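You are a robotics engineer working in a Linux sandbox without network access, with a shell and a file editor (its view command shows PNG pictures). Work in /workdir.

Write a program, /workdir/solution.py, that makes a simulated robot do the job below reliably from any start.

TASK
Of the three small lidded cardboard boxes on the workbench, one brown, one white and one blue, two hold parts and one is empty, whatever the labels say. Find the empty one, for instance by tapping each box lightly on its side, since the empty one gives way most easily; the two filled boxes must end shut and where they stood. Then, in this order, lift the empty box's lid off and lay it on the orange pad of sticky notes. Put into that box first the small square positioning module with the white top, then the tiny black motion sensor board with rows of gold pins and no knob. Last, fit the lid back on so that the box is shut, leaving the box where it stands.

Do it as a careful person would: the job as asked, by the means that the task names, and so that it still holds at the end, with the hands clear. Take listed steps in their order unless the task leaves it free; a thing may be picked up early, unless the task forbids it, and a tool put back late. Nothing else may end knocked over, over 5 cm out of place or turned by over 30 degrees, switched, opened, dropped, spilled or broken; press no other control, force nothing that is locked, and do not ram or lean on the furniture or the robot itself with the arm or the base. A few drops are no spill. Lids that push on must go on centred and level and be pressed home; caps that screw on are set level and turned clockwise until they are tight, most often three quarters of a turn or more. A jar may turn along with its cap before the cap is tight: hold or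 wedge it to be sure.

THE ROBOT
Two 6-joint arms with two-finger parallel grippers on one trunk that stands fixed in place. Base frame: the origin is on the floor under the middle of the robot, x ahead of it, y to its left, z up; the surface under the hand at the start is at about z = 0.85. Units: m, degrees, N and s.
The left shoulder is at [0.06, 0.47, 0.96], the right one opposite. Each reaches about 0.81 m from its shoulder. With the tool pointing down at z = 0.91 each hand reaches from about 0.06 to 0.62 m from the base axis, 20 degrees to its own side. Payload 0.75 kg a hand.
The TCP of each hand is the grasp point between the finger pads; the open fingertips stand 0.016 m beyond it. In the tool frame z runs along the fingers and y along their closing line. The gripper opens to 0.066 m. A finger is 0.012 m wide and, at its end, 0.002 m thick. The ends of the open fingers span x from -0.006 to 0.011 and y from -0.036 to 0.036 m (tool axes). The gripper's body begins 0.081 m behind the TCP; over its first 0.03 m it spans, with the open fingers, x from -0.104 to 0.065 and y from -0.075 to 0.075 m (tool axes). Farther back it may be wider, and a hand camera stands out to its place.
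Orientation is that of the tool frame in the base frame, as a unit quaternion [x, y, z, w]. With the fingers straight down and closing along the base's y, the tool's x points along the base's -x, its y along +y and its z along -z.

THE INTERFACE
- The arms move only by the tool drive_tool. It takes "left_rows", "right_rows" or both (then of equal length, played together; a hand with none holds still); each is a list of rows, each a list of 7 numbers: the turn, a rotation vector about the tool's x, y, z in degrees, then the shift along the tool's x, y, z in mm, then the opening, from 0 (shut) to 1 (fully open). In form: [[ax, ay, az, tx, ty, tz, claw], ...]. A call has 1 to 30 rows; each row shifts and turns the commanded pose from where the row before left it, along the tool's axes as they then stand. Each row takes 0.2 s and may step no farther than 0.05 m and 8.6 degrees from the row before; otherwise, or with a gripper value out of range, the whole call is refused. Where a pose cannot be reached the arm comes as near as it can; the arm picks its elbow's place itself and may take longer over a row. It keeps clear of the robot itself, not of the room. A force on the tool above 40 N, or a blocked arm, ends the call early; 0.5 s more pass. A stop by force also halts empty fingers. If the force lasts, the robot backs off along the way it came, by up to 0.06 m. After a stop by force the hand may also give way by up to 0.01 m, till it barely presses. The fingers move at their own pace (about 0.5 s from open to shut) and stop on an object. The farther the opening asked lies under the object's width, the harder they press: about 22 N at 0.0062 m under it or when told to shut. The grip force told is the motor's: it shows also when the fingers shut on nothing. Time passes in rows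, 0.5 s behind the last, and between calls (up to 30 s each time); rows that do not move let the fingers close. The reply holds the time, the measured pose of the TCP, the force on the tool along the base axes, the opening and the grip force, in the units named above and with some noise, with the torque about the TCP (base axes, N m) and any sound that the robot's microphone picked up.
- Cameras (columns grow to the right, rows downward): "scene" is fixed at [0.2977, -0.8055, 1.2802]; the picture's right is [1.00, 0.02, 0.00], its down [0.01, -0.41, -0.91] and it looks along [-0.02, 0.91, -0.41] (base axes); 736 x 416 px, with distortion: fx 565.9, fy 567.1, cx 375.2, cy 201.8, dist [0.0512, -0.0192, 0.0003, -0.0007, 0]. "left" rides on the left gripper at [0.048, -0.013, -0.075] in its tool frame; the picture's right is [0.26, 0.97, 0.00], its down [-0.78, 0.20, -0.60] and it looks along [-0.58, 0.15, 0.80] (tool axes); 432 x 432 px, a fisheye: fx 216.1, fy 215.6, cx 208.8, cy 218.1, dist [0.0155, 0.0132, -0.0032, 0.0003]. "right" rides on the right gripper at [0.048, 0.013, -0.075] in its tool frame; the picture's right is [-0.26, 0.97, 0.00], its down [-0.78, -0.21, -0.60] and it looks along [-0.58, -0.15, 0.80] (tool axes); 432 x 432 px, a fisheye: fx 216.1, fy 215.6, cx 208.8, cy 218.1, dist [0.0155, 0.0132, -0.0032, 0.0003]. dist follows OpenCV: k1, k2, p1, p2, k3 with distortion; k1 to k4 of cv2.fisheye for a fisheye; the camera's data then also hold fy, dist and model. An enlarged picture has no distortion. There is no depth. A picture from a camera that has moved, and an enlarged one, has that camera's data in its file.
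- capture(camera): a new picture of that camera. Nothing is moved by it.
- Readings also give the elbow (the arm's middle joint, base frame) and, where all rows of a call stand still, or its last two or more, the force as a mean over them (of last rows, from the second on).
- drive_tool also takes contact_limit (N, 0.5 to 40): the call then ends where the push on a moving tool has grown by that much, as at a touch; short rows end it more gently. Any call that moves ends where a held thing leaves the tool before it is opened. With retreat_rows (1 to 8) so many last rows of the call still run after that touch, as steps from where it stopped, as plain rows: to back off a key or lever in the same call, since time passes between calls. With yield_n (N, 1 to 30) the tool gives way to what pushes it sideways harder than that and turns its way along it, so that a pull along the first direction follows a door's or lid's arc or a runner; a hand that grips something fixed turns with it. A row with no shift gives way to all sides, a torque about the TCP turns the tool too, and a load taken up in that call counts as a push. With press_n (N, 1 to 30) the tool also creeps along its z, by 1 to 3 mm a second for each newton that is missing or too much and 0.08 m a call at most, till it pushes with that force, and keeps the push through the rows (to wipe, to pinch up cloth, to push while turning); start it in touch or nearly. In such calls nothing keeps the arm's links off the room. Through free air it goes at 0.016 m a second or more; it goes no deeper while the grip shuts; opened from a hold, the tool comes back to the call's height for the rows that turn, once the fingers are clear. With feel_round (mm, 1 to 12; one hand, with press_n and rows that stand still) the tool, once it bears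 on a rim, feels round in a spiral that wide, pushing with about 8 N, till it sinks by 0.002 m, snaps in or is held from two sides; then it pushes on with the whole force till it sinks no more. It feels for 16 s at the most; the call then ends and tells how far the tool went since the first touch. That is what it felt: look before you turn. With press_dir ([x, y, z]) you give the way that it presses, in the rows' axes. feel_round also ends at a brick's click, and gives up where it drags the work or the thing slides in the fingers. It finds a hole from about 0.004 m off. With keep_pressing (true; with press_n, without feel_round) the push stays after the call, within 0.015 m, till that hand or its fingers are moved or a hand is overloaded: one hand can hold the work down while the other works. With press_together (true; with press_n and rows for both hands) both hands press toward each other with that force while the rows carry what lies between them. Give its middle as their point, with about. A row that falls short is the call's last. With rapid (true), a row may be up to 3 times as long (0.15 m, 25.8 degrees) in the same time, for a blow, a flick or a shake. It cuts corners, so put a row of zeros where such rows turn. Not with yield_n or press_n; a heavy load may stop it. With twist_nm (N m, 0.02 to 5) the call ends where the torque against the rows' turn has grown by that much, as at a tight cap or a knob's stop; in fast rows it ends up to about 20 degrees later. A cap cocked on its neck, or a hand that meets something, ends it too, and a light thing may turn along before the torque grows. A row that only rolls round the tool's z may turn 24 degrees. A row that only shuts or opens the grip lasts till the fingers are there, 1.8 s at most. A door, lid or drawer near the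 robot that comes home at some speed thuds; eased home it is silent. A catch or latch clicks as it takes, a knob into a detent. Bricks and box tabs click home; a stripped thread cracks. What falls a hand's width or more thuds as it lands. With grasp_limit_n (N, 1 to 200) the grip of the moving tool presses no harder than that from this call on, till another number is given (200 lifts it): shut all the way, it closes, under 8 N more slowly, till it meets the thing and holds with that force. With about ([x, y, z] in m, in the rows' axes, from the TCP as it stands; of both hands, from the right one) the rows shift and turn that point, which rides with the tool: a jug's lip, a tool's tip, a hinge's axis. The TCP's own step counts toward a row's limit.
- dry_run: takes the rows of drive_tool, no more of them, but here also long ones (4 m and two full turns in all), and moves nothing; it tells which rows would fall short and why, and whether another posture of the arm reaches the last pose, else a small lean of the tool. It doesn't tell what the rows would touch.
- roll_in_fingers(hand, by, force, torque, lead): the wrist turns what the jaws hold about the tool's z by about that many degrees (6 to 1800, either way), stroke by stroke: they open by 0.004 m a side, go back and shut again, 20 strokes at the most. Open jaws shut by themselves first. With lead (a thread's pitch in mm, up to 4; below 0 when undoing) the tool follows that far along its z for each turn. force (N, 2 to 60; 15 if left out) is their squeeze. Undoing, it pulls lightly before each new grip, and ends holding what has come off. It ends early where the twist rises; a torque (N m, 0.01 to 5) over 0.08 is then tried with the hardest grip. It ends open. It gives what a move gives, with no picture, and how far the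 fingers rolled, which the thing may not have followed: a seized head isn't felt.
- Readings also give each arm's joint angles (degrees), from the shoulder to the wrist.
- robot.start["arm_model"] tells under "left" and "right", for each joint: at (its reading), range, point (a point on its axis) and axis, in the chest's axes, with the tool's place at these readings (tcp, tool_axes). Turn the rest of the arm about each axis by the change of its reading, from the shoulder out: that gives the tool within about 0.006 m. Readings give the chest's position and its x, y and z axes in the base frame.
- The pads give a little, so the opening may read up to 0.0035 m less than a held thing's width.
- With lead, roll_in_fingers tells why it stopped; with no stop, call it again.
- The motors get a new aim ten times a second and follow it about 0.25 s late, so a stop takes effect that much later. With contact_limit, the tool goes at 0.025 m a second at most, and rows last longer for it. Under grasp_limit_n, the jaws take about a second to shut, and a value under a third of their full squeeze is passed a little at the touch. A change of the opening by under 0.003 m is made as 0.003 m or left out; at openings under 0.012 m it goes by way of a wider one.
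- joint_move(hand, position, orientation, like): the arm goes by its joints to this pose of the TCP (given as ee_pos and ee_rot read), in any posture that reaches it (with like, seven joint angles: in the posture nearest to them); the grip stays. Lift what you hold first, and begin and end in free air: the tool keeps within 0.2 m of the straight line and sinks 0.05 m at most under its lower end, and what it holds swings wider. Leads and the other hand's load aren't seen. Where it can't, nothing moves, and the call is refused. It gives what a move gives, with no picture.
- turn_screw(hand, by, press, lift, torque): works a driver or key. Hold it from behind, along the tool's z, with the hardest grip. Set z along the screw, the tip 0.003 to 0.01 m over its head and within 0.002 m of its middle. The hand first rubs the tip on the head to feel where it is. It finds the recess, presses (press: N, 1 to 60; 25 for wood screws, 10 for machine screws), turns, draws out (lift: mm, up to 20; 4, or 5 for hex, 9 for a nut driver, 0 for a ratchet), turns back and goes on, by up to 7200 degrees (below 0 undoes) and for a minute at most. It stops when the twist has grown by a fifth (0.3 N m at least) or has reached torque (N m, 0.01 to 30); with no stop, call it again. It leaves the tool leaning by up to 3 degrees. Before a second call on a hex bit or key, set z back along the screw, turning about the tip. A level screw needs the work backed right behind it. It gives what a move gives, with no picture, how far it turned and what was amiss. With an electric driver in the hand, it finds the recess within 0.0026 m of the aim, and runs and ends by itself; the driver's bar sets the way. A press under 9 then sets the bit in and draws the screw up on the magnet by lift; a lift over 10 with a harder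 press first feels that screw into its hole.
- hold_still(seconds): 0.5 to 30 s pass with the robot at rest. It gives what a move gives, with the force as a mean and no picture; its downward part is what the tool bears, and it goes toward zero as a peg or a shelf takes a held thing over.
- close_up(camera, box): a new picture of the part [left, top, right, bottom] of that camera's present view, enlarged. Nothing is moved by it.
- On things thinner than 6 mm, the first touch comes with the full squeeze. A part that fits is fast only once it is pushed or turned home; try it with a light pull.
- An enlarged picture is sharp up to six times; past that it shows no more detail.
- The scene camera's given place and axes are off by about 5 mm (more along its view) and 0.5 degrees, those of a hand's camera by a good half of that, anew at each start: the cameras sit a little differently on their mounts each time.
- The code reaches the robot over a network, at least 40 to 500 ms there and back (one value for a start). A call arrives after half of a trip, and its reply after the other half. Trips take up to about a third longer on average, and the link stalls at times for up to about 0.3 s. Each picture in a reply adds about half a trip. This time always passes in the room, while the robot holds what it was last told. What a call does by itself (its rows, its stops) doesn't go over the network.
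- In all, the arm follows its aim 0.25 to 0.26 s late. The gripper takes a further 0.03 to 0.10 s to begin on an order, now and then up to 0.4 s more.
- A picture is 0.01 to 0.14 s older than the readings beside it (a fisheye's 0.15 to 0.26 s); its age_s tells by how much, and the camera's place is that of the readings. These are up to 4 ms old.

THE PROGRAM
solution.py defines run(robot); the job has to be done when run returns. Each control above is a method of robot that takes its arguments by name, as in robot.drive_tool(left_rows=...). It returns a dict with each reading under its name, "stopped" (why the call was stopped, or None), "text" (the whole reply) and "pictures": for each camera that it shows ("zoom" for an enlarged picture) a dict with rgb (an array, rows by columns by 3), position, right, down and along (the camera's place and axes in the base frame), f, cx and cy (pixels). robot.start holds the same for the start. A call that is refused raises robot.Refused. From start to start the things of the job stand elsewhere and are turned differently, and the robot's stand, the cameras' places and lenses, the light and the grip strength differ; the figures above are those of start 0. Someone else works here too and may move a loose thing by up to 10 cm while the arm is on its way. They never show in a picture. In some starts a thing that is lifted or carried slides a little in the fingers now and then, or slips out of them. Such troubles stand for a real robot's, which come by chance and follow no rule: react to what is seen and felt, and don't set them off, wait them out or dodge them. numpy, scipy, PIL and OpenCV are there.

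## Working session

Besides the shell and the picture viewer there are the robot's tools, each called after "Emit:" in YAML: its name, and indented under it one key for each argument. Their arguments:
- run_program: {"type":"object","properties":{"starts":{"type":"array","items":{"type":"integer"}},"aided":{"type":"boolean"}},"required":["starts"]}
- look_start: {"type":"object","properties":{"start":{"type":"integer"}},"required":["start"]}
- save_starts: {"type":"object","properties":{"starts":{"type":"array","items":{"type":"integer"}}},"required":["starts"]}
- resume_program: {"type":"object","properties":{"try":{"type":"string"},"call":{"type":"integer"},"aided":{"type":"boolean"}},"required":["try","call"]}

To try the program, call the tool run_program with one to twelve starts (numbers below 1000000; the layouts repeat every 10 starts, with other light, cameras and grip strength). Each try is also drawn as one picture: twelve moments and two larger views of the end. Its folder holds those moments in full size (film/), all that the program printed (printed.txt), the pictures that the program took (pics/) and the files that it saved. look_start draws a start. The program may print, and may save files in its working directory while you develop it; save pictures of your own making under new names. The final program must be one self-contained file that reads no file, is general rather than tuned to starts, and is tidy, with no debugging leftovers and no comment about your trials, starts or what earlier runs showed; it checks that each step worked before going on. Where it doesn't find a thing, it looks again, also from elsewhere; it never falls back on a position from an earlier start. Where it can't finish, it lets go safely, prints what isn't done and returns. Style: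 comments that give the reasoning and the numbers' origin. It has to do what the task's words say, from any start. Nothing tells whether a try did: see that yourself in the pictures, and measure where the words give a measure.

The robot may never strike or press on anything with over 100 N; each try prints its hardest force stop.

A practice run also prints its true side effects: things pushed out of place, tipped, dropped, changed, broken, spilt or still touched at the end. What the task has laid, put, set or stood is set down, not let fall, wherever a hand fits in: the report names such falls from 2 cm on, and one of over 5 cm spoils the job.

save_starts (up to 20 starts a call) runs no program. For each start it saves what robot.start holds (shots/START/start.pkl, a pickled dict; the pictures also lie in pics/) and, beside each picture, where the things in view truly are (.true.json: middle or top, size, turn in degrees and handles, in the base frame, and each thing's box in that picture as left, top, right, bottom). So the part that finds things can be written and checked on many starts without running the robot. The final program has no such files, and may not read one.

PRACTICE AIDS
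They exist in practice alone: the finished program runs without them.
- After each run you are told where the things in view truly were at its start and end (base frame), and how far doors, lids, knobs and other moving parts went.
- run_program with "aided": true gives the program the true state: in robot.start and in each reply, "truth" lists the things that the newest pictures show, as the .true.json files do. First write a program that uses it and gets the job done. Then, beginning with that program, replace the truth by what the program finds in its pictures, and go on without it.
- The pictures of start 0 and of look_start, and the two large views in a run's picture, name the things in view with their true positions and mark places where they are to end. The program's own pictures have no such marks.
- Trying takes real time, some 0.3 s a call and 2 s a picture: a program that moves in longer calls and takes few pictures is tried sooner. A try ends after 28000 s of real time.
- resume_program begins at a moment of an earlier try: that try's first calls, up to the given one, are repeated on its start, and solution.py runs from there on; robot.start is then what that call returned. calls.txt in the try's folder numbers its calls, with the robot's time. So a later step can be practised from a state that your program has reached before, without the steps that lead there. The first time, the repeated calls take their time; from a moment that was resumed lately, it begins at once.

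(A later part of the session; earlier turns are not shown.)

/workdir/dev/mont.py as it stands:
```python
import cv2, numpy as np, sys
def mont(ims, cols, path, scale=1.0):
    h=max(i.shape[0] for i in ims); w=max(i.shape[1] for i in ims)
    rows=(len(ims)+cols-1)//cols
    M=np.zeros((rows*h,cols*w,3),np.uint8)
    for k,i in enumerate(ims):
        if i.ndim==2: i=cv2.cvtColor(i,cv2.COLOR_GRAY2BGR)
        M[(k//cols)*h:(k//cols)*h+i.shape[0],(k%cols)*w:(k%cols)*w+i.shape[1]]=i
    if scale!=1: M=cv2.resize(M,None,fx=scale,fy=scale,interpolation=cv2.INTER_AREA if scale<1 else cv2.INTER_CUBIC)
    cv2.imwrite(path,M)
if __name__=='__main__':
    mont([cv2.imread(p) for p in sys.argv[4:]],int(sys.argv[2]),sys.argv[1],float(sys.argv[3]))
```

```bash
cd /workdir/dev
cat > core.py <<'E'
import cv2
import numpy as np
from scipy.ndimage import gaussian_filter1d
from scipy.optimize import least_squares
from scipy.spatial.transform import Rotation

MM = 0.001
UP = np.array([0.0, 0.0, 1.0])
BENCH = 0.85
LID = np.array([74, 48, 8]) * MM
BOX = np.array([70, 44, 22]) * MM
SHUT_TOP = 23 * MM
LABEL = np.array([52, 30]) * MM
PAD = np.array([76, 76, 10]) * MM
OPEN = 66 * MM
PINCH = np.array([2.8, 0, 16]) * MM
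MOUNT = np.array([48.2, 12.8, -74.8]) * MM
MOUNT_AXES = np.array([[-0.2560, 0.9667, 0.0], [-0.7759, -0.2056, -0.5964], [-0.5766, -0.1525, 0.8027]]).T


class Trouble(Exception):
    pass


def turn(vector):
    return Rotation.from_rotvec(vector).as_matrix()


def turn_vector(matrix):
    return Rotation.from_matrix(matrix).as_rotvec()


def unit(v):
    return v / np.linalg.norm(v, axis=-1, keepdims=True)


class Pose:
    def __init__(self, p=(0, 0, 0), R=np.eye(3)):
        self.p, self.R = np.array(p, float), np.array(R, float)

    def __call__(self, points):
        return np.asarray(points) @ self.R.T + self.p

    def __matmul__(self, other):
        return Pose(self(other.p), self.R @ other.R)

    def inverse(self):
        return Pose(-self.R.T @ self.p, self.R.T)

    def moved(self, shift, rotation=(0, 0, 0)):
        return Pose(self.p + shift, turn(rotation) @ self.R)

    def to(self, other):
        return np.r_[other.p - self.p, turn_vector(other.R @ self.R.T)]

    @property
    def yaw(self):
        return np.arctan2(self.R[1, 0], self.R[0, 0])

    @property
    def tilt(self):
        return np.degrees(np.arccos(min(1.0, abs(self.R[2, 2]))))


def flat(x, y, z, yaw):
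    return Pose((x, y, z), turn(UP * yaw))


def rectangle(size, z=0.0):
    return np.array([[1, 1, 0], [-1, 1, 0], [-1, -1, 0], [1, -1, 0]]) * [size[0] / 2, size[1] / 2, 0] + UP * z


def block(size):
    return np.r_[rectangle(size), rectangle(size, -size[2])]


class View:
    def __init__(self, picture, pose):
        self.rgb = picture["rgb"].astype(np.float32)
        self.pose = pose
        self.f = np.array([picture["f"], picture.get("fy", picture["f"])])
        self.c = np.array([picture["cx"], picture["cy"]])
        self.fisheye = picture.get("model") == "fisheye"
        self.dist = np.array(picture.get("dist", np.zeros(5)), float)
        self.hidden = np.zeros(self.rgb.shape[:2], np.uint8)

    def project(self, points):
        q = (np.asarray(points) - self.pose.p) @ self.pose.R
        if self.fisheye:
            r = np.hypot(q[..., :1], q[..., 1:2]) + 1e-12
            angle = np.arctan2(r, q[..., 2:])
            xy = q[..., :2] / r * angle * np.polyval(np.r_[self.dist[::-1], 1], angle ** 2)
        else:
            xy = q[..., :2] / np.maximum(q[..., 2:], 1e-3)
            r2 = (xy ** 2).sum(-1, keepdims=True)
            xy = xy * (1 + self.dist[0] * r2 + self.dist[1] * r2 ** 2)
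        return xy * self.f + self.c

    def sample(self, uv, image=None):
        image = self.rgb if image is None else image
        flat_uv = uv.reshape(-1, uv.shape[-2], 2).astype(np.float32)
        out = cv2.remap(image, flat_uv, None, cv2.INTER_LINEAR, borderMode=cv2.BORDER_REPLICATE)
        return out.reshape(uv.shape[:-1] + image.shape[2:])

    def hide(self, points):
        hull = cv2.convexHull(np.clip(self.project(points), -9999, 9999).astype(np.int32))
        cv2.fillConvexPoly(self.hidden, hull, 1)
        cv2.polylines(self.hidden, [hull], True, 1, 7)

    def shows(self, uv):
        rows, columns = self.hidden.shape
        inside = (uv > 2).all(-1) & (uv < [columns - 3, rows - 3]).all(-1)
        index = np.where(inside[..., None], uv, 0).round().astype(int)
        return inside & (self.hidden[index[..., 1], index[..., 0]] == 0)

    def pixel_size(self, point):
        q = (point - self.pose.p) @ self.pose.R
        return (np.linalg.norm(q) if self.fisheye else q[2]) / self.f[0]


EDGE_POINTS = 24


def trace_edges(view, edges, reach):
    """edges: (n,2,3) world, parallel, shifted alike."""
    along = np.linspace(0.07, 0.93, EDGE_POINTS)
    points = edges[:, :1] + (edges[:, 1:] - edges[:, :1]) * along[:, None]
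    uv = view.project(points)
    tangent = unit(np.gradient(uv, axis=1))
    normal = tangent[..., ::-1] * [1, -1]
    shown = view.shows(uv)
    half = max(3, int(np.ceil(2 * reach)))
    steps = np.arange(-half - 8, half + 9) / 2
    line = uv[:, :, None] + normal[:, :, None] * steps[:, None]
    profile = sum(view.sample(line + k * tangent[:, :, None]) for k in (-1.2, 0, 1.2)) / 3
    slope = 2 * gaussian_filter1d(profile, 1.8, axis=2, order=1) * (view.shows(line) & shown[..., None])[..., None]
    ends = np.arange(-half, half + 1, 1 + half // 12)
    first, last = [g.ravel() for g in np.meshgrid(ends, ends)]
    index = np.rint(first[:, None] + (last - first)[:, None] * np.linspace(0, 1, EDGE_POINTS)).astype(int) + half + 8
    step = slope[:, np.arange(EDGE_POINTS), index].sum(2) / np.maximum(shown.sum(1), 6)[:, None, None]
    score = np.sqrt(np.linalg.norm(step, axis=2)).sum(0) * (1 - 0.08 * (first ** 2 + last ** 2) / half ** 2)
    best = score.argmax()
    colour = step[:, best] / (np.linalg.norm(step[:, best], axis=1, keepdims=True) + 1e-6)
    near = index[best][:, None] + np.arange(-4, 5)
    response = np.einsum("epsc,ec->eps", slope[:, np.arange(EDGE_POINTS)[:, None], near], colour)
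    peak = response[..., 1:-1].argmax(2)[..., None] + 1
    a, b, c = (np.take_along_axis(response, peak + k, 2)[..., 0] for k in (-1, 0, 1))
    offset = steps[index[best]] + (peak[..., 0] - 4 + np.clip((a - c) / (2 * (a - 2 * b + c) - 1e-6), -1, 1)) / 2
    found = shown & (b > 1.5) & (b >= a) & (b >= c)
    return points[shown], (uv + normal * offset[..., None])[shown], normal[shown], np.where(found, b, 0)[shown]


def fit_outline(views, outline, pose, doubt, reaches=(3 * MM, 1.2 * MM, 0, 0)):
    """doubt: (shift xyz m, rot xyz rad)."""
    start, doubt = pose, np.asarray(doubt, float)
    for reach in reaches:
        marks = []
        for view in views:
            pixels = reach / view.pixel_size(pose.p)
            groups = outline(pose.inverse()(view.pose.p), view.pixel_size(pose.p))
            groups = groups if reach else [[edge] for group in groups for edge in group]
            traced = [trace_edges(view, pose(np.array(group)), pixels) for group in groups]
            points, uv, normal, strength = (np.concatenate(part) for part in zip(*traced))
            marks.append((view, pose.inverse()(points), uv, normal, strength))
        strength = np.concatenate([mark[4] for mark in marks])
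        if (strength > 0).sum() < 20:
            return pose, 0.0

        def misfit(trial):
            return np.concatenate([((v.project(trial(p)) - uv) * n).sum(1) for v, p, uv, n, _ in marks])

        for spread in (4, 2, 1, 0.7, 0.5, 0.5):
            error = misfit(pose)
            slopes = np.array([(misfit(pose.moved(d[:3], d[3:])) - error) / 1e-6 for d in 1e-6 * np.eye(6)]).T
            weight = np.minimum(strength / 8, 1) / (1 + (error / spread) ** 2)
            change = -np.linalg.solve(slopes.T @ (slopes * weight[:, None]) + np.diag(doubt ** -2),
                                      slopes.T @ (error * weight) + start.to(pose) / doubt ** 2)
            pose = pose.moved(change[:3], change[3:])
    return pose, float(((abs(misfit(pose)) < 1.0) & (strength > 0)).mean())


def sides(size, z=0.0):
    corners = rectangle(size, z)
    return np.stack([corners, np.roll(corners, -1, 0)], 1)


OUTWARD = np.array([[0, 1, 0], [-1, 0, 0], [0, -1, 0], [1, 0, 0]], float)


def block_outline(size, label=None):
    def outline(eye, pixel):
        groups = []
        for k, (top, foot) in enumerate(zip(sides(size), sides(size, -size[2]))):
            seen_height = size[2] * OUTWARD[k] @ unit(eye - top.mean(0)) / pixel
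            group = [top, foot] if seen_height > 3 else [(top + foot) / 2] if seen_height > 0 else [top]
            groups.append(group + ([sides(label)[k]] if label is not None else []))
        return groups
    return outline


def finger(width, side, back):
    """corners: inner near, inner far, outer far, outer near at the tip, and `back` behind it. tool frame"""
    tip = np.array([[7.8, -0.1, 16], [-2.1, -0.1, 16], [-2.1, 2.0, 16], [7.8, 2.0, 16]]) * MM + [0, width / 2, 0]
    taper = np.array([[0.203, 0.096, -1], [-0.351, 0.096, -1], [-0.351, 0.426, -1], [0.203, 0.426, -1]])
    return np.r_[tip, tip + taper * back] * [1, side, 1]


def finger_edges(width, side):
    c = finger(width, side, 15 * MM)
    return np.array([[c[7], c[3]], [c[0], c[1]], [c[1], c[5]]])


class Arm:
    JOINTS = [0, 1, 3, 4, 5, 6]

    def __init__(self, robot, side):
        self.robot, self.side, self.sign = robot, side, 1 if side == "left" else -1
        start = robot.start
        model = start["arm_model"][side]
        chest = np.array(start["chest position"])
        self.model_at = np.radians(model["at"])[self.JOINTS]
        self.model_points = np.array(model["point"])[self.JOINTS] + chest
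        self.model_axes = unit(np.array(model["axis"])[self.JOINTS])
        self.model_tcp = np.array(model["tcp"]) + chest
        self.shoulder = self.model_points[1]
        mirror = np.diag([1, -self.sign, 1])
        self.mount = Pose(mirror @ MOUNT, mirror @ MOUNT_AXES @ np.diag([-self.sign, 1, 1]))
        self.mount.R = Rotation.from_matrix(self.mount.R).as_matrix()
        self.camera = self.mount            # true camera in the tool frame
        self.lens = start["pictures"][side]
        self.bias = np.zeros(3)
        self.take(start)
        self.bias = self.tool_in(self.lens).p - self.read.p
        self.take(start)
        self.aim = self.read
        self.opening = 1.0
        self.level, self.rise = np.eye(3), 0.0
        self.lag = np.radians([[0.2, 0.5, 0.3, 0.3, 0.3, 0.3], [-0.2, -0.7, -0.3, -0.3, -0.3, -0.3]])
        self.load = None

    def take(self, reply):
        self.reply = reply
        self.read = Pose(np.array(reply[self.side + "_ee_pos"]) + self.bias,
                         Rotation.from_quat(reply[self.side + "_ee_rot"]).as_matrix())
        self.joints = np.radians(reply[self.side + "_joint angles"])[self.JOINTS]
        self.width = reply[self.side + "_grip_width"]
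        self.squeeze = reply[self.side + "_grip_force"]

    def tool_in(self, picture):
        axes = Rotation.from_matrix(np.c_[picture["right"], picture["down"], picture["along"]]).as_matrix()
        return Pose(picture["position"], axes) @ self.mount.inverse()

    def true(self, read):
        """pinch pose in the levelled frame from a read TCP pose"""
        return Pose(read.p + UP * self.rise, self.level @ read.R) @ Pose(PINCH)

    def as_read(self, pinch):
        tool = pinch @ Pose(-PINCH)
        return Pose(tool.p - UP * self.rise, self.level.T @ tool.R)

    @property
    def pose(self):
        return self.true(self.read)

    def jacobian(self):
        chain, points, axes = Pose(), [], []
        for point, axis, angle in zip(self.model_points, self.model_axes, self.joints - self.model_at):
            points.append(chain(point))
            axes.append(chain.R @ axis)
            rotation = turn(axis * angle)
            chain = chain @ Pose(point - rotation @ point, rotation)
        return np.c_[np.cross(axes, chain(self.model_tcp) - points), axes].T

    def send(self, aims, **options):
        for k in range(0, len(aims), 30):
            rows = []
            for aim in aims[k:k + 30]:
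                step = self.aim.inverse() @ aim
                rows.append(np.r_[np.degrees(turn_vector(step.R)), step.p / MM, self.opening].tolist())
                self.aim = aim
            self.take(self.robot.drive_tool(**{self.side + "_rows": rows}, **options))
            if self.reply["stopped"]:
                self.aim = self.read
                return False
        return True

    def path(self, first, last, step):
        twist = first.to(last)
        count = int(max(1, np.ceil(np.linalg.norm(twist[:3]) / step), np.ceil(np.degrees(np.linalg.norm(twist[3:])) / 7)))
        return [first.moved(twist[:3] * k / count, twist[3:] * k / count) for k in range(1, count + 1)]

    def travel(self, *targets, step=0.03, **options):
        aims = [self.aim]
        for target in targets:
            aims += self.path(aims[-1], self.as_read(target), step)
        return self.send(aims[1:], **options)

    def glide(self, target, step=0.008, **options):
        """short move with friction feed-forward"""
        goal, jac = self.as_read(target), self.jacobian()
        wanted = np.linalg.solve(jac, self.read.to(goal))
        moving = abs(wanted) > np.radians([0.02, 0.03, 0.03, 0.15, 0.15, 0.2])
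        middle = self.lag.mean(0)
        lead = np.where(moving, np.where(wanted > 0, self.lag[0], self.lag[1]), middle)
        ahead, rest = jac @ lead, jac @ middle
        before = self.read
        aims = [self.read.moved(ahead[:3], ahead[3:])]
        aims = self.path(self.aim, aims[0], 0.04) + self.path(aims[0], goal.moved(ahead[:3], ahead[3:]), step)
        pushed = aims[-1]
        aims += [pushed, pushed] + self.path(pushed, goal.moved(rest[:3], rest[3:]), 0.04)
        if not self.send(aims, **options):
            return False
        self.learn(before, pushed, wanted, moving)
        return True

    def learn(self, before, pushed, wanted, moving):
        jac = self.jacobian()
        lag = np.linalg.solve(jac, self.read.to(pushed))
        went = np.linalg.solve(jac, before.to(self.read)) * np.sign(wanted)
        for k in np.flatnonzero(moving):
            way = 0 if wanted[k] > 0 else 1
            gain = 0.7 if went[k] > np.radians(0.3) else 0.4
            self.lag[way, k] += gain * (lag[k] - self.lag[way, k])
            if went[k] < 0.2 * abs(wanted[k]):
                self.lag[way, k] += np.sign(wanted[k]) * np.radians(0.03)

    def settle(self, target, across=0.7 * MM, height=1.0 * MM, tries=6, log=None):
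        for _ in range(tries):
            miss = self.pose.to(target)
            if log is not None: log.append(miss)
            if np.hypot(*miss[:2]) < across and abs(miss[2]) < height and np.linalg.norm(miss[3:]) < np.radians(0.8):
                return True
            self.glide(target)
        return False

    def grip(self, width, force=None):
        self.opening = float(np.clip(width / OPEN, 0, 1))
        self.send([self.aim] * 4, **({"grasp_limit_n": force} if force else {}))

    # -- seeing
    def view(self, picture):
        tool = self.true(self.tool_in(picture)) @ Pose(-PINCH)
        view = View(picture, tool @ self.camera)
        view.tool_read = self.tool_in(picture)
        view.pinch = tool @ Pose(PINCH)
        for side in (-1, 1):
            view.hide(tool(finger(self.width, side, 0.05)))
        if self.load is not None:
            view.hide(view.pinch(self.load))
        return view

    def wide_view(self):
        return self.view(self.robot.capture(camera=self.side)["pictures"][self.side])

    def close_view(self, points, margin=5 * MM):
        eye = self.pose @ Pose(-PINCH) @ self.camera
        q = eye.inverse()(points)
        depth = np.maximum(q[:, 2:], 0.02)
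        want = np.r_[((q[:, :2] - margin) / depth).min(0), ((q[:, :2] + margin) / depth).max(0)]
        lens = self.lens
        K = np.array([[lens["f"], 0, lens["cx"]], [0, lens["fy"], lens["cy"]], [0, 0, 1]])

        def window(box):
            grid = np.stack(np.meshgrid(np.linspace(box[0], box[2], 3), np.linspace(box[1], box[3], 3)), -1)
            xy = cv2.fisheye.undistortPoints(grid.reshape(-1, 1, 2), K, np.array(lens["dist"]))[:, 0]
            return np.r_[xy.min(0), xy.max(0)]

        middle = View(lens, Pose()).project(np.r_[(want[:2] + want[2:]) / 2, 1])
        box = least_squares(lambda b: window(b) - want, np.r_[middle - 10, middle + 10]).x
        box = np.clip(np.rint(box), [0, 0, 8, 8], [424, 424, 432, 432])
        box[2:] = np.maximum(box[2:], box[:2] + 8)
        return self.view(self.robot.close_up(camera=self.side, box=[int(b) for b in box])["pictures"]["zoom"])

    def calibrate_camera(self):
        views, shifts = [], []
        for side in (-1, 1):
            view = self.close_view(self.pose(finger(self.width, side, 12 * MM) - PINCH), 9 * MM)
            view.pose, view.side = self.mount, side
            view.hidden[:] = 0
            views.append(view)
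        return self.fit_fingers(views)

    def fit_fingers(self, views):
        rays = []
        for view in views:
            edges = finger_edges(self.width, view.side)
            uv = view.project(edges[:, :1] + (edges[:, 1:] - edges[:, :1]) * np.linspace(0.05, 0.95, 20)[:, None])
            outward = unit(np.gradient(uv, axis=1))[..., ::-1] * [1, -1] * -view.side
            grey = np.log(cv2.GaussianBlur(view.rgb.mean(2), (0, 0), 2) + 20)
            shifts = np.stack(np.meshgrid(*[np.arange(-150, 151, 3)] * 2), -1).reshape(-1, 1, 2)
            contrast = [view.sample(shifts + (uv + k * outward).reshape(-1, 2), grey) for k in (6, -6)]
            shift = shifts[np.minimum(contrast[0] - contrast[1], 0.7).mean(1).argmax(), 0]
            tip = edges[1].mean(0)
            rays.append((tip, view.pose.R @ unit(np.r_[(view.project(tip) + shift - view.c) / view.f, 1])))
        across = [np.eye(3) - np.outer(ray, ray) for _, ray in rays]
        eye = np.linalg.solve(sum(across), sum(a @ tip for a, (tip, _) in zip(across, rays)))
        edges = np.concatenate([finger_edges(self.width, side) for side in (-1, 1)])
        middle = Pose(PINCH)
        pose, quality = fit_outline(views, lambda eye, pixel: (edges - PINCH)[:, None], Pose(PINCH + self.mount.p - eye),
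                                    [5 * MM] * 3 + [0.002] * 3, (1.5 * MM, 0.6 * MM, 0))
        camera = middle @ pose.inverse() @ self.mount
        if quality > 0.7 and np.linalg.norm(camera.p - self.mount.p) < 15 * MM:
            self.camera = camera
            return quality
        return 0

    def relevel(self, view, top, height):
        """top: a level face of known height, as fitted in the view. Returns its pose in the corrected frame."""
        seen = view.pinch.inverse() @ top
        axis = np.cross(top.R[:, 2], UP)
        level = turn(axis) @ self.level
        self.level = turn(turn_vector(level) * [1, 1, 0])
        top = self.true(view.tool_read) @ seen
        self.rise += height - top.p[2]
        return flat(*top.p[:2], height, top.yaw)


def hand(point, heading, lean=0.0):
    """fingers down; tool x toward heading; lean about the closing line (positive: hand falls toward the camera's side)"""
    return Pose(point, turn(UP * heading) @ turn([0, lean, 0]) @ np.diag([1, -1, -1]))
E
cat > t1.py <<'E'
from core import *
import pickle,glob,time
np.set_printoptions(precision=3,suppress=True,linewidth=160)
class R: pass
for f in sorted(glob.glob('../runs/009*/log.pkl')):
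    Lg=pickle.load(open(f,'rb')); r=R(); r.start=pickle.load(open(f'../shots/{f[-9]}/start.pkl','rb'))
    for h,side in((0,'left'),(4,'right')):
        a=Arm(r,side); vs=[]
        for e in Lg[h:h+2]:
            v=View(e['pic'],a.mount); v.side=int(e['tag'].split()[1]); vs.append(v)
        t=time.time(); q=a.fit_fingers(vs); print(f[-9],side,round(q,2),(a.mount.p-a.camera.p)*1000,np.degrees(a.mount.to(a.camera)[3:]),a.bias*1000,round(time.time()-t,2))
E
python3 t1.py
```

```text
0 left 1.0 [ 5.043 -2.412 -2.503] [-0.094  0.05   0.135] [-0.846 -0.278 -0.168] 0.08
0 right 1.0 [-1.129  1.146 -3.829] [-0.165  0.033  0.363] [-0.024 -0.438  0.423] 0.06
1 left 1.0 [ 0.442  3.057 -1.146] [-0.091  0.091  0.174] [0.749 1.071 0.029] 0.06
1 right 1.0 [ 3.019 -1.682 -5.049] [-0.006  0.003  0.119] [-0.229  0.227  0.098] 0.06
2 left 1.0 [ 2.279 -4.733 -6.428] [-0.008  0.067  0.065] [-0.927  0.786 -0.635] 0.06
2 right 1.0 [-1.531  1.212  3.985] [-0.058 -0.017  0.061] [-0.511 -0.508  0.072] 0.06
3 left 1.0 [-2.165 -1.547  1.611] [ 0.051 -0.037 -0.098] [-0.374  1.336 -0.429] 0.06
3 right 1.0 [ 1.328  3.255 -4.179] [-0.144  0.008  0.275] [-0.663 -0.154 -0.009] 0.06
4 left 1.0 [-1.261  3.289  4.655] [-0.095 -0.077  0.175] [ 0.295  1.372 -0.469] 0.06
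4 right 1.0 [-1.053 -3.407  2.551] [-0.15  -0.037  0.224] [-0.338  0.203 -0.058] 0.06
5 left 1.0 [ 0.046 -0.542 -0.549] [-0.159  0.022  0.198] [-0.886  0.54  -0.263] 0.06
5 right 1.0 [ 2.531 -0.83  -0.111] [ 0.052 -0.06  -0.14 ] [-0.497 -0.389  0.351] 0.06
6 left 1.0 [1.152 2.218 2.678] [ 0.084 -0.008 -0.065] [-1.229 -0.177 -0.374] 0.06
6 right 1.0 [-0.813 -0.427 -0.022] [ 0.082  0.009 -0.078] [ 0.264 -0.361  0.073] 0.06
7 left 1.0 [ 1.316  0.66  -3.186] [ 0.089  0.014 -0.226] [ 0.281  1.398 -0.515] 0.06
7 right 1.0 [-2.875 -1.082  4.646] [-0.098 -0.036  0.227] [-0.826  0.11  -0.084] 0.06
8 left 0.99 [-2.157  0.297  5.342] [-0.015 -0.03  -0.021] [-0.902 -0.199 -0.159] 0.06
8 right 1.0 [ 4.432  1.815 -3.134] [ 0.042 -0.046  0.081] [ 0.238 -0.38   0.257] 0.06
9 left 1.0 [-3.104  1.982  3.319] [ 0.038 -0.046 -0.179] [ 0.217 -0.976 -0.414] 0.06
9 right 1.0 [-4.085 -1.238  1.776] [-0.067  0.008  0.195] [ 0.357  0.217 -0.037] 0.06
```

```bash
cd /workdir/dev; cat > ex.py <<'E'
from core import *
import pickle
np.set_printoptions(precision=2,suppress=True,linewidth=160)
def extra(r): return [l for l in r['text'].split('\n') if not l.startswith(('left_','right_','chest','clock','left joints','right joints'))]
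def birdseye(view,c,half,z,res):
    n=int(half/res); g=np.arange(-n,n+1)*res
    X,Y=np.meshgrid(g+c[0],g+c[1]); uv=view.project(np.dstack([X,Y,np.full_like(X,z)]))
    return view.sample(uv),view.shows(uv),np.array([c[0]-n*res,c[1]-n*res])
def white_rect(view,c,z):
    im,ok,o=birdseye(view,c,.08,z,.0005)
    wood=np.median(im[ok],0); top=np.percentile(im[ok].min(1),97)
    m=((im.min(2)>wood[2]+.6*(top-wood[2]))&ok).astype(np.uint8)
    cs,_=cv2.findContours(m,cv2.RETR_EXTERNAL,cv2.CHAIN_APPROX_NONE)
    cs=[k for k in cs if cv2.contourArea(k)>3000]
    (x,y),(w,h),a=min((cv2.minAreaRect(k) for k in cs),key=lambda r:np.hypot(r[0][0]-160,r[0][1]-160))
    if w<h: a+=90; w,h=h,w
    return flat(o[0]+x*.0005,o[1]+y*.0005,z,np.radians(a)),w/2,h/2
def look_lid(a,c,height=BENCH+SHUT_TOP,guess=None,label=None):
    v=a.close_view(flat(*c[:2],height,np.pi/2)(block(LID)),.016 if guess is None else .006)
    if guess is None: guess,w,h=white_rect(v,c,height)
    p,q=fit_outline([v],block_outline(LID,label),guess,[.01]*3+[.1]*3)
    t=np.degrees(p.R[:2,2]); z=p.p[2]
    return v,p,q
def setup(robot,side):
    a=Arm(robot,side); b=Arm(robot,'right' if side=='left' else 'left')
    b.travel(hand([.28,-.45*a.sign,1.05],np.pi))
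    a.travel(hand([.28,.25*a.sign,1.0],np.pi)); print('cal',a.calibrate_camera())
    return a,b
def fmt(p): return f'{p.p*1000} yaw {np.degrees(p.yaw):.1f} tilt {np.degrees(p.R[:2,2])}'
def locate(a,c,hd):
    a.travel(hand([c[0],c[1],.94],hd)); a.glide(hand([c[0],c[1],.91],hd))
    v,p,q=look_lid(a,c); print('first',fmt(p),q); lid=a.relevel(v,p,BENCH+SHUT_TOP)
    yaw=hd+(lid.yaw-hd+np.pi/2)%np.pi-np.pi/2
    a.settle(hand(lid.p+UP*.02,yaw),.0015,.002)
    v,p,q=look_lid(a,lid.p,guess=lid); print('second',fmt(p),q); lid=a.relevel(v,p,BENCH+SHUT_TOP)
    yaw=hd+(lid.yaw-hd+np.pi/2)%np.pi-np.pi/2
    print(' level',np.degrees(turn_vector(a.level)),'rise',a.rise*1000,'white',white_rect(v,lid.p,lid.p[2])[1:])
    return flat(*lid.p,yaw)
E
cat > ../solution.py <<'E'
import sys; sys.path.insert(0,'/workdir/dev')
from ex import *
def run(robot):
    a,b=setup(robot,'left'); hd=np.pi/2
    for c in [(.25,.191),(.38,.191),(.28,.351)]:
        lid=locate(a,c,hd); yaw=lid.yaw
        g=hand(lid(np.array([0,0,-.007])),yaw)
        log=[]; print('settled',a.settle(g,log=log),[m[:3]*1000 for m in log])
        a.grip(0,6); print('grip',a.width,a.squeeze,extra(a.reply))
        v,p,q=look_lid(a,lid.p,guess=lid); print('gripped',fmt(p),q, 'in hand',fmt(v.pinch.inverse()@p))
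        a.glide(g.moved(UP*.03)); print(a.reply['left_ft_force'],extra(a.reply))
        v,p,q=look_lid(a,lid.p,height=lid.p[2]+.03,guess=a.pose@v.pinch.inverse()@p); inhand=v.pinch.inverse()@p; print('lifted',fmt(p),q, 'in hand',fmt(inhand))
        a.travel(g.moved(UP*.03-lid.R[:,0]*.05)); a.close_view(lid(block(BOX)),.01)
        a.travel(g.moved(UP*.03)); 
        back=lid@inhand.inverse()
        a.settle(back.moved(UP*.012),.0004); a.close_view(lid(block(BOX)),.01)
        for dz in(.008,.005,.002,-.001):
            a.glide(back.moved(UP*dz)); print('  down',dz,a.pose.to(back)[:3]*1000,a.reply['left_mean force'] if 'left_mean force' in a.reply else a.reply['left_ft_force'],extra(a.reply))
        a.grip(OPEN); a.glide(g.moved(UP*.03))
        v,p,q=look_lid(a,lid.p,guess=lid); print('after',fmt(p),q)
        a.travel(g.moved(UP*.07))
E
```

```text
(no output)
```

Emit:
run_program:
  starts: [16]

```text
start 16: the program ran to its end; ended at 147 s after 102 calls; force stops 0; side effects: none; picture: runs/010_start16/film.png
truly, at the start (base frame, m): box lid middle [0.38, 0.191, 0.869], turned -90.0 degrees; sticky notes middle [0.305, 0.008, 0.855], turned -172.0 degrees; positioning module middle [0.421, 0.283, 0.853], turned -79.0 degrees; parts box middle [0.38, 0.191, 0.861], turned -90.0 degrees; motion sensor board middle [0.407, 0.111, 0.856], turned 137.0 degrees; brass tip cleaner middle [0.56, -0.56, 0.863], turned -90.0 degrees; soldering iron middle [0.629, -0.475, 0.891], turned 0.0 degrees; box lid middle [0.28, 0.351, 0.869], turned -90.0 degrees; box lid middle [0.25, 0.191, 0.869], turned -90.0 degrees; solder wire middle [0.538, -0.652, 0.876]; parts box middle [0.28, 0.351, 0.861], turned -90.0 degrees; iron cord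 middle [0.552, -0.632, 0.857]; parts box middle [0.25, 0.191, 0.861], turned -90.0 degrees; solder spool middle [0.57, -0.655, 0.888], turned to -0.0 degrees (shut 0.0, open 360.0); solder reel stand middle [0.57, -0.655, 0.874], turned -90.0 degrees; header board middle [0.63, -0.345, 0.858], turned -90.0 degrees
truly, at the end (base frame, m): box lid middle [0.38, 0.19, 0.873], turned -90.0 degrees; sticky notes middle [0.305, 0.008, 0.855], turned -172.0 degrees; positioning module middle [0.421, 0.283, 0.853], turned -79.0 degrees; parts box middle [0.38, 0.192, 0.861], turned -90.0 degrees; motion sensor board middle [0.407, 0.111, 0.856], turned 137.0 degrees; box lid middle [0.282, 0.349, 0.876], turned -91.0 degrees; parts box middle [0.279, 0.352, 0.861], turned -90.0 degrees; cement resistor middle [0.292, 0.352, 0.856], turned -90.0 degrees; box lid middle [0.252, 0.189, 0.873], turned -90.0 degrees; parts box middle [0.251, 0.192, 0.861], turned -90.0 degrees; probe lead middle [0.542, 0.474, 0.857]; red lead middle [0.503, 0.095, 0.865]; test probe middle [0.615, 0.315, 0.857], turned -90.0 degrees; probe lead middle [0.61, 0.445, 0.86]; brass tip cleaner middle [0.56, -0.56, 0.863], turned -90.0 degrees; solder wire middle [0.538, -0.652, 0.876]
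truly, parts that move: solder spool turns from 0 (shut) to 360 (open) degrees: -0 at the start, -0 to -0 on the way, -0 at the end; encoder knob turns from 0 (shut) to 360 (open) degrees: 0 at the start, 0 to 0 on the way, 0 at the end
 93.5 tilt [0.04 0.04] 1.0 in hand [-0.07 -0.03 -7.4 ] yaw -0.1 tilt [ 0.21 -0.04]
[4.7, -7.3, -1.1] []
lifted [248.78 189.53 900.8 ] yaw 93.5 tilt [0.31 0.1 ] 1.0 in hand [ 0.28 -0.03 -7.53] yaw -0.1 tilt [0.46 0.09]
  down 0.008 [-0.12  1.23 -9.22] [1.1, -2.5, -0.6] []
  down 0.005 [-0.6   1.22 -6.3 ] [-2.4, 3.0, -1.7] []
  down 0.002 [-0.69  1.1  -3.7 ] [-2.6, 2.3, -2.4] []
  down -0.001 [-1.93  1.54 -2.29] [2.9, -3.9, 6.6] []
after [250.4  187.97 875.87] yaw 93.5 tilt [ 0.   -2.49] 0.8416666666666667
first [379.56 189.38 873.6 ] yaw 93.3 tilt [-0.11 -0.04] 1.0
second [379.64 189.27 872.58] yaw 93.3 tilt [-0.02  0.2 ] 1.0
 level [ 0.57 -0.4   0.  ] rise -1.2782494616477846 white (73.5233383178711, 47.68464279174805)
settled True [array([  0.6 ,   0.36, -26.68]), array([-0.55,  1.1 ,  0.34]), array([1.12, 0.78, 1.52]), array([ 0.6 , -0.39,  1.03]), array([1.02, 0.03, 0.73]), array([0.31, 0.2 , 0.34])]
grip 0.048 6.9 []
gripped [379.49 189.43 872.9 ] yaw 93.2 tilt [-0.04 -0.1 ] 0.9285714285714286 in hand [ 0.08 -0.03 -7.06] yaw -0.1 tilt [-0.15 -0.05]
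[6.6, -5.2, -1.0] []
lifted [380.72 189.43 901.04] yaw 93.5 tilt [0.44 0.33] 0.9166666666666666 in hand [ 0.62 -0.02 -7.22] yaw -0.1 tilt [0.33 0.19]
  down 0.008 [ 0.09  0.67 -8.89] [0.2, 1.1, -1.8] []
  down 0.005 [ 0.01 -0.04 -6.31] [-2.4, 2.4, -2.5] []
  down 0.002 [-0.14  0.31 -3.  ] [-2.0, 2.4, -2.9] []
  down -0.001 [-0.31  1.07 -1.39] [-2.4, 2.1, -1.0] []
after [379.69 187.56 876.39] yaw 93.2 tilt [ 0.46 -5.77] 0.85
first [279.96 348.38 873.12] yaw 93.4 tilt [-0.4 -0.4] 1.0
second [279.58 348.55 872.62] yaw 93.5 tilt [0.05 0.4 ] 1.0
 level [ 0.57 -0.05  0.  ] rise -1.0496651763201026 white (53.801273345947266, 29.78563117980957)
settled False [array([  0.37,   0.89, -27.4 ]), array([-0.65,  0.95, -1.08]), array([ 0.27, -0.86,  0.5 ]), array([-0.8 ,  1.11, -4.37]), array([0.78, 0.64, 0.8 ]), array([ 0.19,  0.23, -1.08])]
grip 0.048 6.7 []
gripped [279.44 348.72 872.71] yaw 93.5 tilt [0.06 0.16] 0.9759036144578314 in hand [ 0.97  0.   -6.75] yaw -0.0 tilt [ 0.04 -0.08]
[3.2, -2.9, -0.6] []
lifted [278.28 349.78 902.07] yaw 93.5 tilt [0.38 0.13] 0.8433734939759037 in hand [ 0.97  0.03 -6.7 ] yaw -0.0 tilt [0.06 0.01]
  down 0.008 [-0.55  1.49 -8.39] [2.5, 0.4, -2.5] []
  down 0.005 [-0.87  1.61 -6.29] [2.3, -0.6, 4.1] []
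  down 0.002 [-1.1   1.58 -5.48] [-4.1, 1.6, 3.1] []
  down -0.001 [-1.62  1.21 -0.29] [7.9, -4.3, 4.2] []
after [282.46 348.94 879.7 ] yaw 91.7 tilt [  8.22 -17.23] 0.5583333333333333
```

```bash
cd /workdir/runs/010_start16; head -8 printed.txt; cd pics; ls *zoom.png | wc -l; python3 ../../../dev/mont.py ../../../dev/m1.png 5 0.8 $(ls *zoom.png | sed -n '5,9p;12,16p;19,23p')
```

```text
cal 0.9930555555555556
first [248.2  188.12 874.24] yaw 93.3 tilt [0.54 0.14] 1.0
second [248.85 188.73 872.84] yaw 93.4 tilt [-0.01  0.27] 1.0
 level [ 0.41 -0.53  0.  ] rise -1.0829304253320293 white (53.92603302001953, 29.91038703918457)
settled True [array([ -0.56,   1.04, -27.96]), array([-0.59, -0.88,  0.92]), array([-1.08, -0.36,  1.44]), array([-0.23, -1.45,  1.52]), array([-0.6 , -0.43,  0.73]), array([-0.05, -0.53,  0.53])]
grip 0.048 6.2 []
gripped [248.82 188.88 872.76] yaw 93.5 tilt [0.04 0.04] 1.0 in hand [-0.07 -0.03 -7.4 ] yaw -0.1 tilt [ 0.21 -0.04]
[4.7, -7.3, -1.1] []
23
```

View /workdir/dev/m1.png

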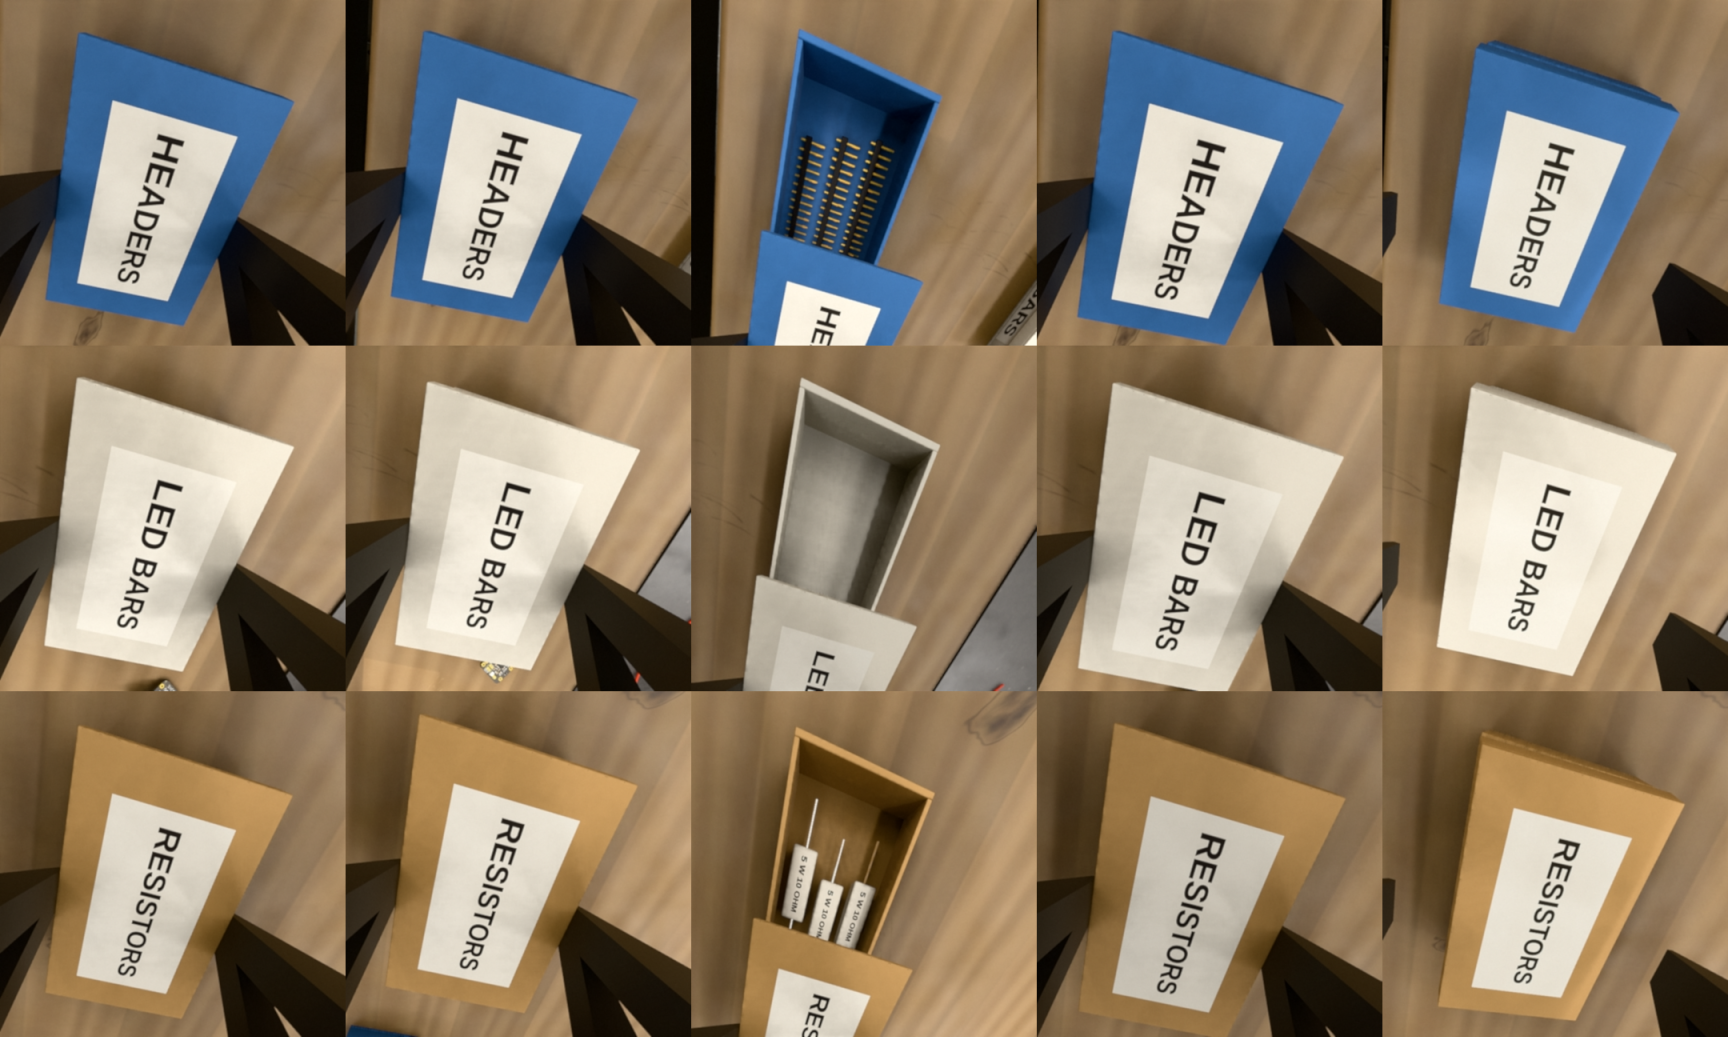

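```bash
cd /workdir
sed -i 's/LABEL = np.array(\[52, 30\])/LABEL = np.array([54, 30])/' dev/core.py
cat > solution.py <<'E'
import sys; sys.path.insert(0,'/workdir/dev')
from ex import *
def run(robot):
    a,b=setup(robot,'left'); hd=np.pi/2
    for c in [(.25,.191),(.38,.191),(.28,.351)]:
        lid=locate(a,c,hd); yaw=lid.yaw
        def moved(tag):
            nonlocal lid
            a.glide(hand(lid.p+UP*.025,yaw)); v,p,q=look_lid(a,lid.p,guess=lid); new=a.relevel(v,p,BENCH+SHUT_TOP)
            print(tag,'box moved',lid.inverse()(new.p)*1000,round(q,2)); lid=flat(*new.p,hd+(new.yaw-hd+np.pi/2)%np.pi-np.pi/2)
        # one open finger beside the long side
        for s,mode in((1,'slow'),(-1,'quick'),(1,'rapid')):
            g=hand(lid(np.array([0,0,-.012])),yaw); a.settle(g,.001); y=lid.R[:,1]*s
            if mode=='slow':
                for k in range(1,8):
                    a.send([a.aim.moved(y*.002)]+[a.aim.moved(y*.002)]*3); print('  ',round((a.pose.p-g.p)@y*1000,1),round(np.array(a.reply['left_mean force'])@y,1),a.squeeze,extra(a.reply),end='')
                print()
            else:
                a0=a.aim; d=.014 if mode=='quick' else .022
                a.send([a0.moved(y*d)]*(2 if mode=='quick' else 1)+[a0],**({'rapid':True} if mode=='rapid' else {})); print('  ',extra(a.reply),[k for k in a.reply if not k.startswith(('left','right'))])
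            a.glide(g); moved(mode)
        # finger pushes with the lightest grip
        g=hand(lid(np.array([0,-.006,-.012])),yaw); a.settle(g,.001)
        for w in(.060,.056,.052):
            a.grip(w,1); print('  grip',w,a.width,[a.robot.hold_still(seconds=.5)['left_grip_force'] for _ in range(3)],extra(a.reply))
        a.grip(OPEN,200); moved('finger')
        a.travel(hand(lid.p+UP*.06,yaw))
E
```

```text
(no output)
```

Emit:
run_program:
  starts: [16]

```text
start 16: the program ran to its end; ended at 219 s after 146 calls; force stops 0; side effects: none; picture: runs/011_start16/film.png
truly, at the start (base frame, m): box lid middle [0.38, 0.191, 0.869], turned -90.0 degrees; sticky notes middle [0.305, 0.008, 0.855], turned -172.0 degrees; positioning module middle [0.421, 0.283, 0.853], turned -79.0 degrees; parts box middle [0.38, 0.191, 0.861], turned -90.0 degrees; motion sensor board middle [0.407, 0.111, 0.856], turned 137.0 degrees; brass tip cleaner middle [0.56, -0.56, 0.863], turned -90.0 degrees; soldering iron middle [0.629, -0.475, 0.891], turned 0.0 degrees; box lid middle [0.28, 0.351, 0.869], turned -90.0 degrees; box lid middle [0.25, 0.191, 0.869], turned -90.0 degrees; solder wire middle [0.538, -0.652, 0.876]; parts box middle [0.28, 0.351, 0.861], turned -90.0 degrees; iron cord middle [0.552, -0.632, 0.857]; parts box middle [0.25, 0.191, 0.861], turned -90.0 degrees; solder spool middle [0.57, -0.655, 0.888], turned to -0.0 degrees (shut 0.0, open 360.0); solder reel stand middle [0.57, -0.655, 0.874], turned -90.0 degrees; header board middle [0.63, -0.345, 0.858], turned -90.0 degrees
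truly, at the end (base frame, m): box lid middle [0.394, 0.191, 0.869], turned -90.0 degrees; sticky notes middle [0.305, 0.008, 0.855], turned -172.0 degrees; positioning module middle [0.421, 0.283, 0.853], turned -79.0 degrees; parts box middle [0.393, 0.191, 0.861], turned -90.0 degrees; motion sensor board middle [0.407, 0.111, 0.856], turned 137.0 degrees; box lid middle [0.281, 0.351, 0.869], turned -90.0 degrees; parts box middle [0.28, 0.351, 0.861], turned -90.0 degrees; box lid middle [0.25, 0.19, 0.869], turned -90.0 degrees; parts box middle [0.25, 0.191, 0.861], turned -90.0 degrees; probe lead middle [0.542, 0.474, 0.857]; test probe middle [0.615, 0.315, 0.857], turned -90.0 degrees; red lead middle [0.503, 0.095, 0.865]; probe lead middle [0.61, 0.445, 0.86]; brass tip cleaner middle [0.56, -0.56, 0.863], turned -90.0 degrees; solder wire middle [0.538, -0.652, 0.876]; soldering iron middle [0.629, -0.475, 0.891], turned 0.0 degrees
truly, parts that move: solder spool turns from 0 (shut) to 360 (open) degrees: -0 at the start, -0 to -0 on the way, -0 at the end
cal 0.9930555555555556
first [248.21 188.1  874.25] yaw 93.3 tilt [0.53 0.11] 1.0
second [248.92 188.62 872.77] yaw 93.4 tilt [0.01 0.28] 1.0
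 level [ 0.39 -0.54  0.  ] rise -1.0287097388821387 white (53.87745666503906, 29.889509201049805)
   -0.0 -2.8 0.0 []   2.1 -4.3 0.0 []   5.0 -6.1 0.1 []   6.4 -6.7 0.0 []   9.0 -7.5 0.1 []   10.9 -7.2 0.1 []   12.5 -7.9 0.0 []
slow box moved [-0.32  3.78  0.  ] 1.0
   [] ['stopped', 'text', 'clock', 'chest position', 'chest axes', 'pictures']
quick box moved [ 0.33 -2.78  0.  ] 1.0
   [] ['stopped', 'text', 'clock', 'chest position', 'chest axes', 'pictures']
rapid box moved [-0.57  3.62  0.  ] 1.0
  grip 0.06 0.0592 [0.1, 0.1, 0.0] []
  grip 0.056 0.056 [0.1, 0.0, 0.1] []
  grip 0.052 0.05 [0.2, 0.1, 0.1] []
finger box moved [ 0.03 -4.21  0.  ] 1.0
first [379.54 188.84 873.75] yaw 93.2 tilt [-0.08 -0.08] 1.0
second [379.27 189.17 872.48] yaw 93.3 tilt [-0.    0.22] 1.0
 level [ 0.59 -0.43  0.  ] rise -1.1936668937706507 white (73.49060821533203, 47.59419631958008)
   1.7 -3.6 0.0 []   3.3 -8.8 0.1 []   5.2 -10.2 0.1 []   7.4 -11.7 0.0 []   9.1 -12.1 0.1 []   11.6 -13.3 0.0 []   14.1 -13.1 0.1 []
slow box moved [ 0.72 -3.28  0.  ] 0.47
   [] ['stopped', 'text', 'clock', 'chest position', 'chest axes', 'pictures']
quick box moved [-1.   -3.26  0.  ] 0.95
   [] ['stopped', 'text', 'clock', 'chest position', 'chest axes', 'pictures']
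rapid box moved [ 0.6  -3.43  0.  ] 0.71
  grip 0.06 0.0592 [0.1, 0.0, 0.1] []
  grip 0.056 0.0552 [0.1, 0.0, 0.1] []
  grip 0.052 0.0512 [0.0, 0.1, 0.0] []
finger box moved [-1.12  2.1   0.  ] 0.59
first [279.98 348.67 873.16] yaw 93.4 tilt [-0.44 -0.66] 1.0
second [279.52 348.61 872.81] yaw 93.5 tilt [-0.03  0.39] 1.0
 level [ 0.56 -0.04  0.  ] rise -1.0985166572163862 white (53.89484405517578, 29.848011016845703)
   1.1 -12.2 0.1 []   4.2 -12.2 0.0 []   5.1 -12.3 0.1 []   6.9 -12.1 0.0 []   9.3 -12.2 0.0 []   11.5 -12.3 0.0 []   12.7 -12.2 0.0 []
slow box moved [0.44 4.14 0.  ] 1.0
   [] ['stopped', 'text', 'clock', 'chest position', 'chest axes', 'pictures']
quick box moved [ 0.15 -2.52  0.  ] 1.0
   [] ['stopped', 'text', 'clock', 'chest position', 'chest axes', 'pictures']
rapid box moved [-0.19  2.92  0.  ] 1.0
  grip 0.06 0.06 [0.0, 0.1, 0.1] []
  grip 0.056 0.056 [0.1, 0.0, 0.0] []
  grip 0.052 0.0504 [0.1, 0.0, 0.0] []
finger box moved [  0.32 -16.34   0.  ] 0.48
```

```bash
cd /workdir; head -14 runs/011_start16/printed.txt
```

```text
cal 0.9930555555555556
first [248.21 188.1  874.25] yaw 93.3 tilt [0.53 0.11] 1.0
second [248.92 188.62 872.77] yaw 93.4 tilt [0.01 0.28] 1.0
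 level [ 0.39 -0.54  0.  ] rise -1.0287097388821387 white (53.87745666503906, 29.889509201049805)
   -0.0 -2.8 0.0 []   2.1 -4.3 0.0 []   5.0 -6.1 0.1 []   6.4 -6.7 0.0 []   9.0 -7.5 0.1 []   10.9 -7.2 0.1 []   12.5 -7.9 0.0 []
slow box moved [-0.32  3.78  0.  ] 1.0
   [] ['stopped', 'text', 'clock', 'chest position', 'chest axes', 'pictures']
quick box moved [ 0.33 -2.78  0.  ] 1.0
   [] ['stopped', 'text', 'clock', 'chest position', 'chest axes', 'pictures']
rapid box moved [-0.57  3.62  0.  ] 1.0
  grip 0.06 0.0592 [0.1, 0.1, 0.0] []
  grip 0.056 0.056 [0.1, 0.0, 0.1] []
  grip 0.052 0.05 [0.2, 0.1, 0.1] []
finger box moved [ 0.03 -4.21  0.  ] 1.0
```

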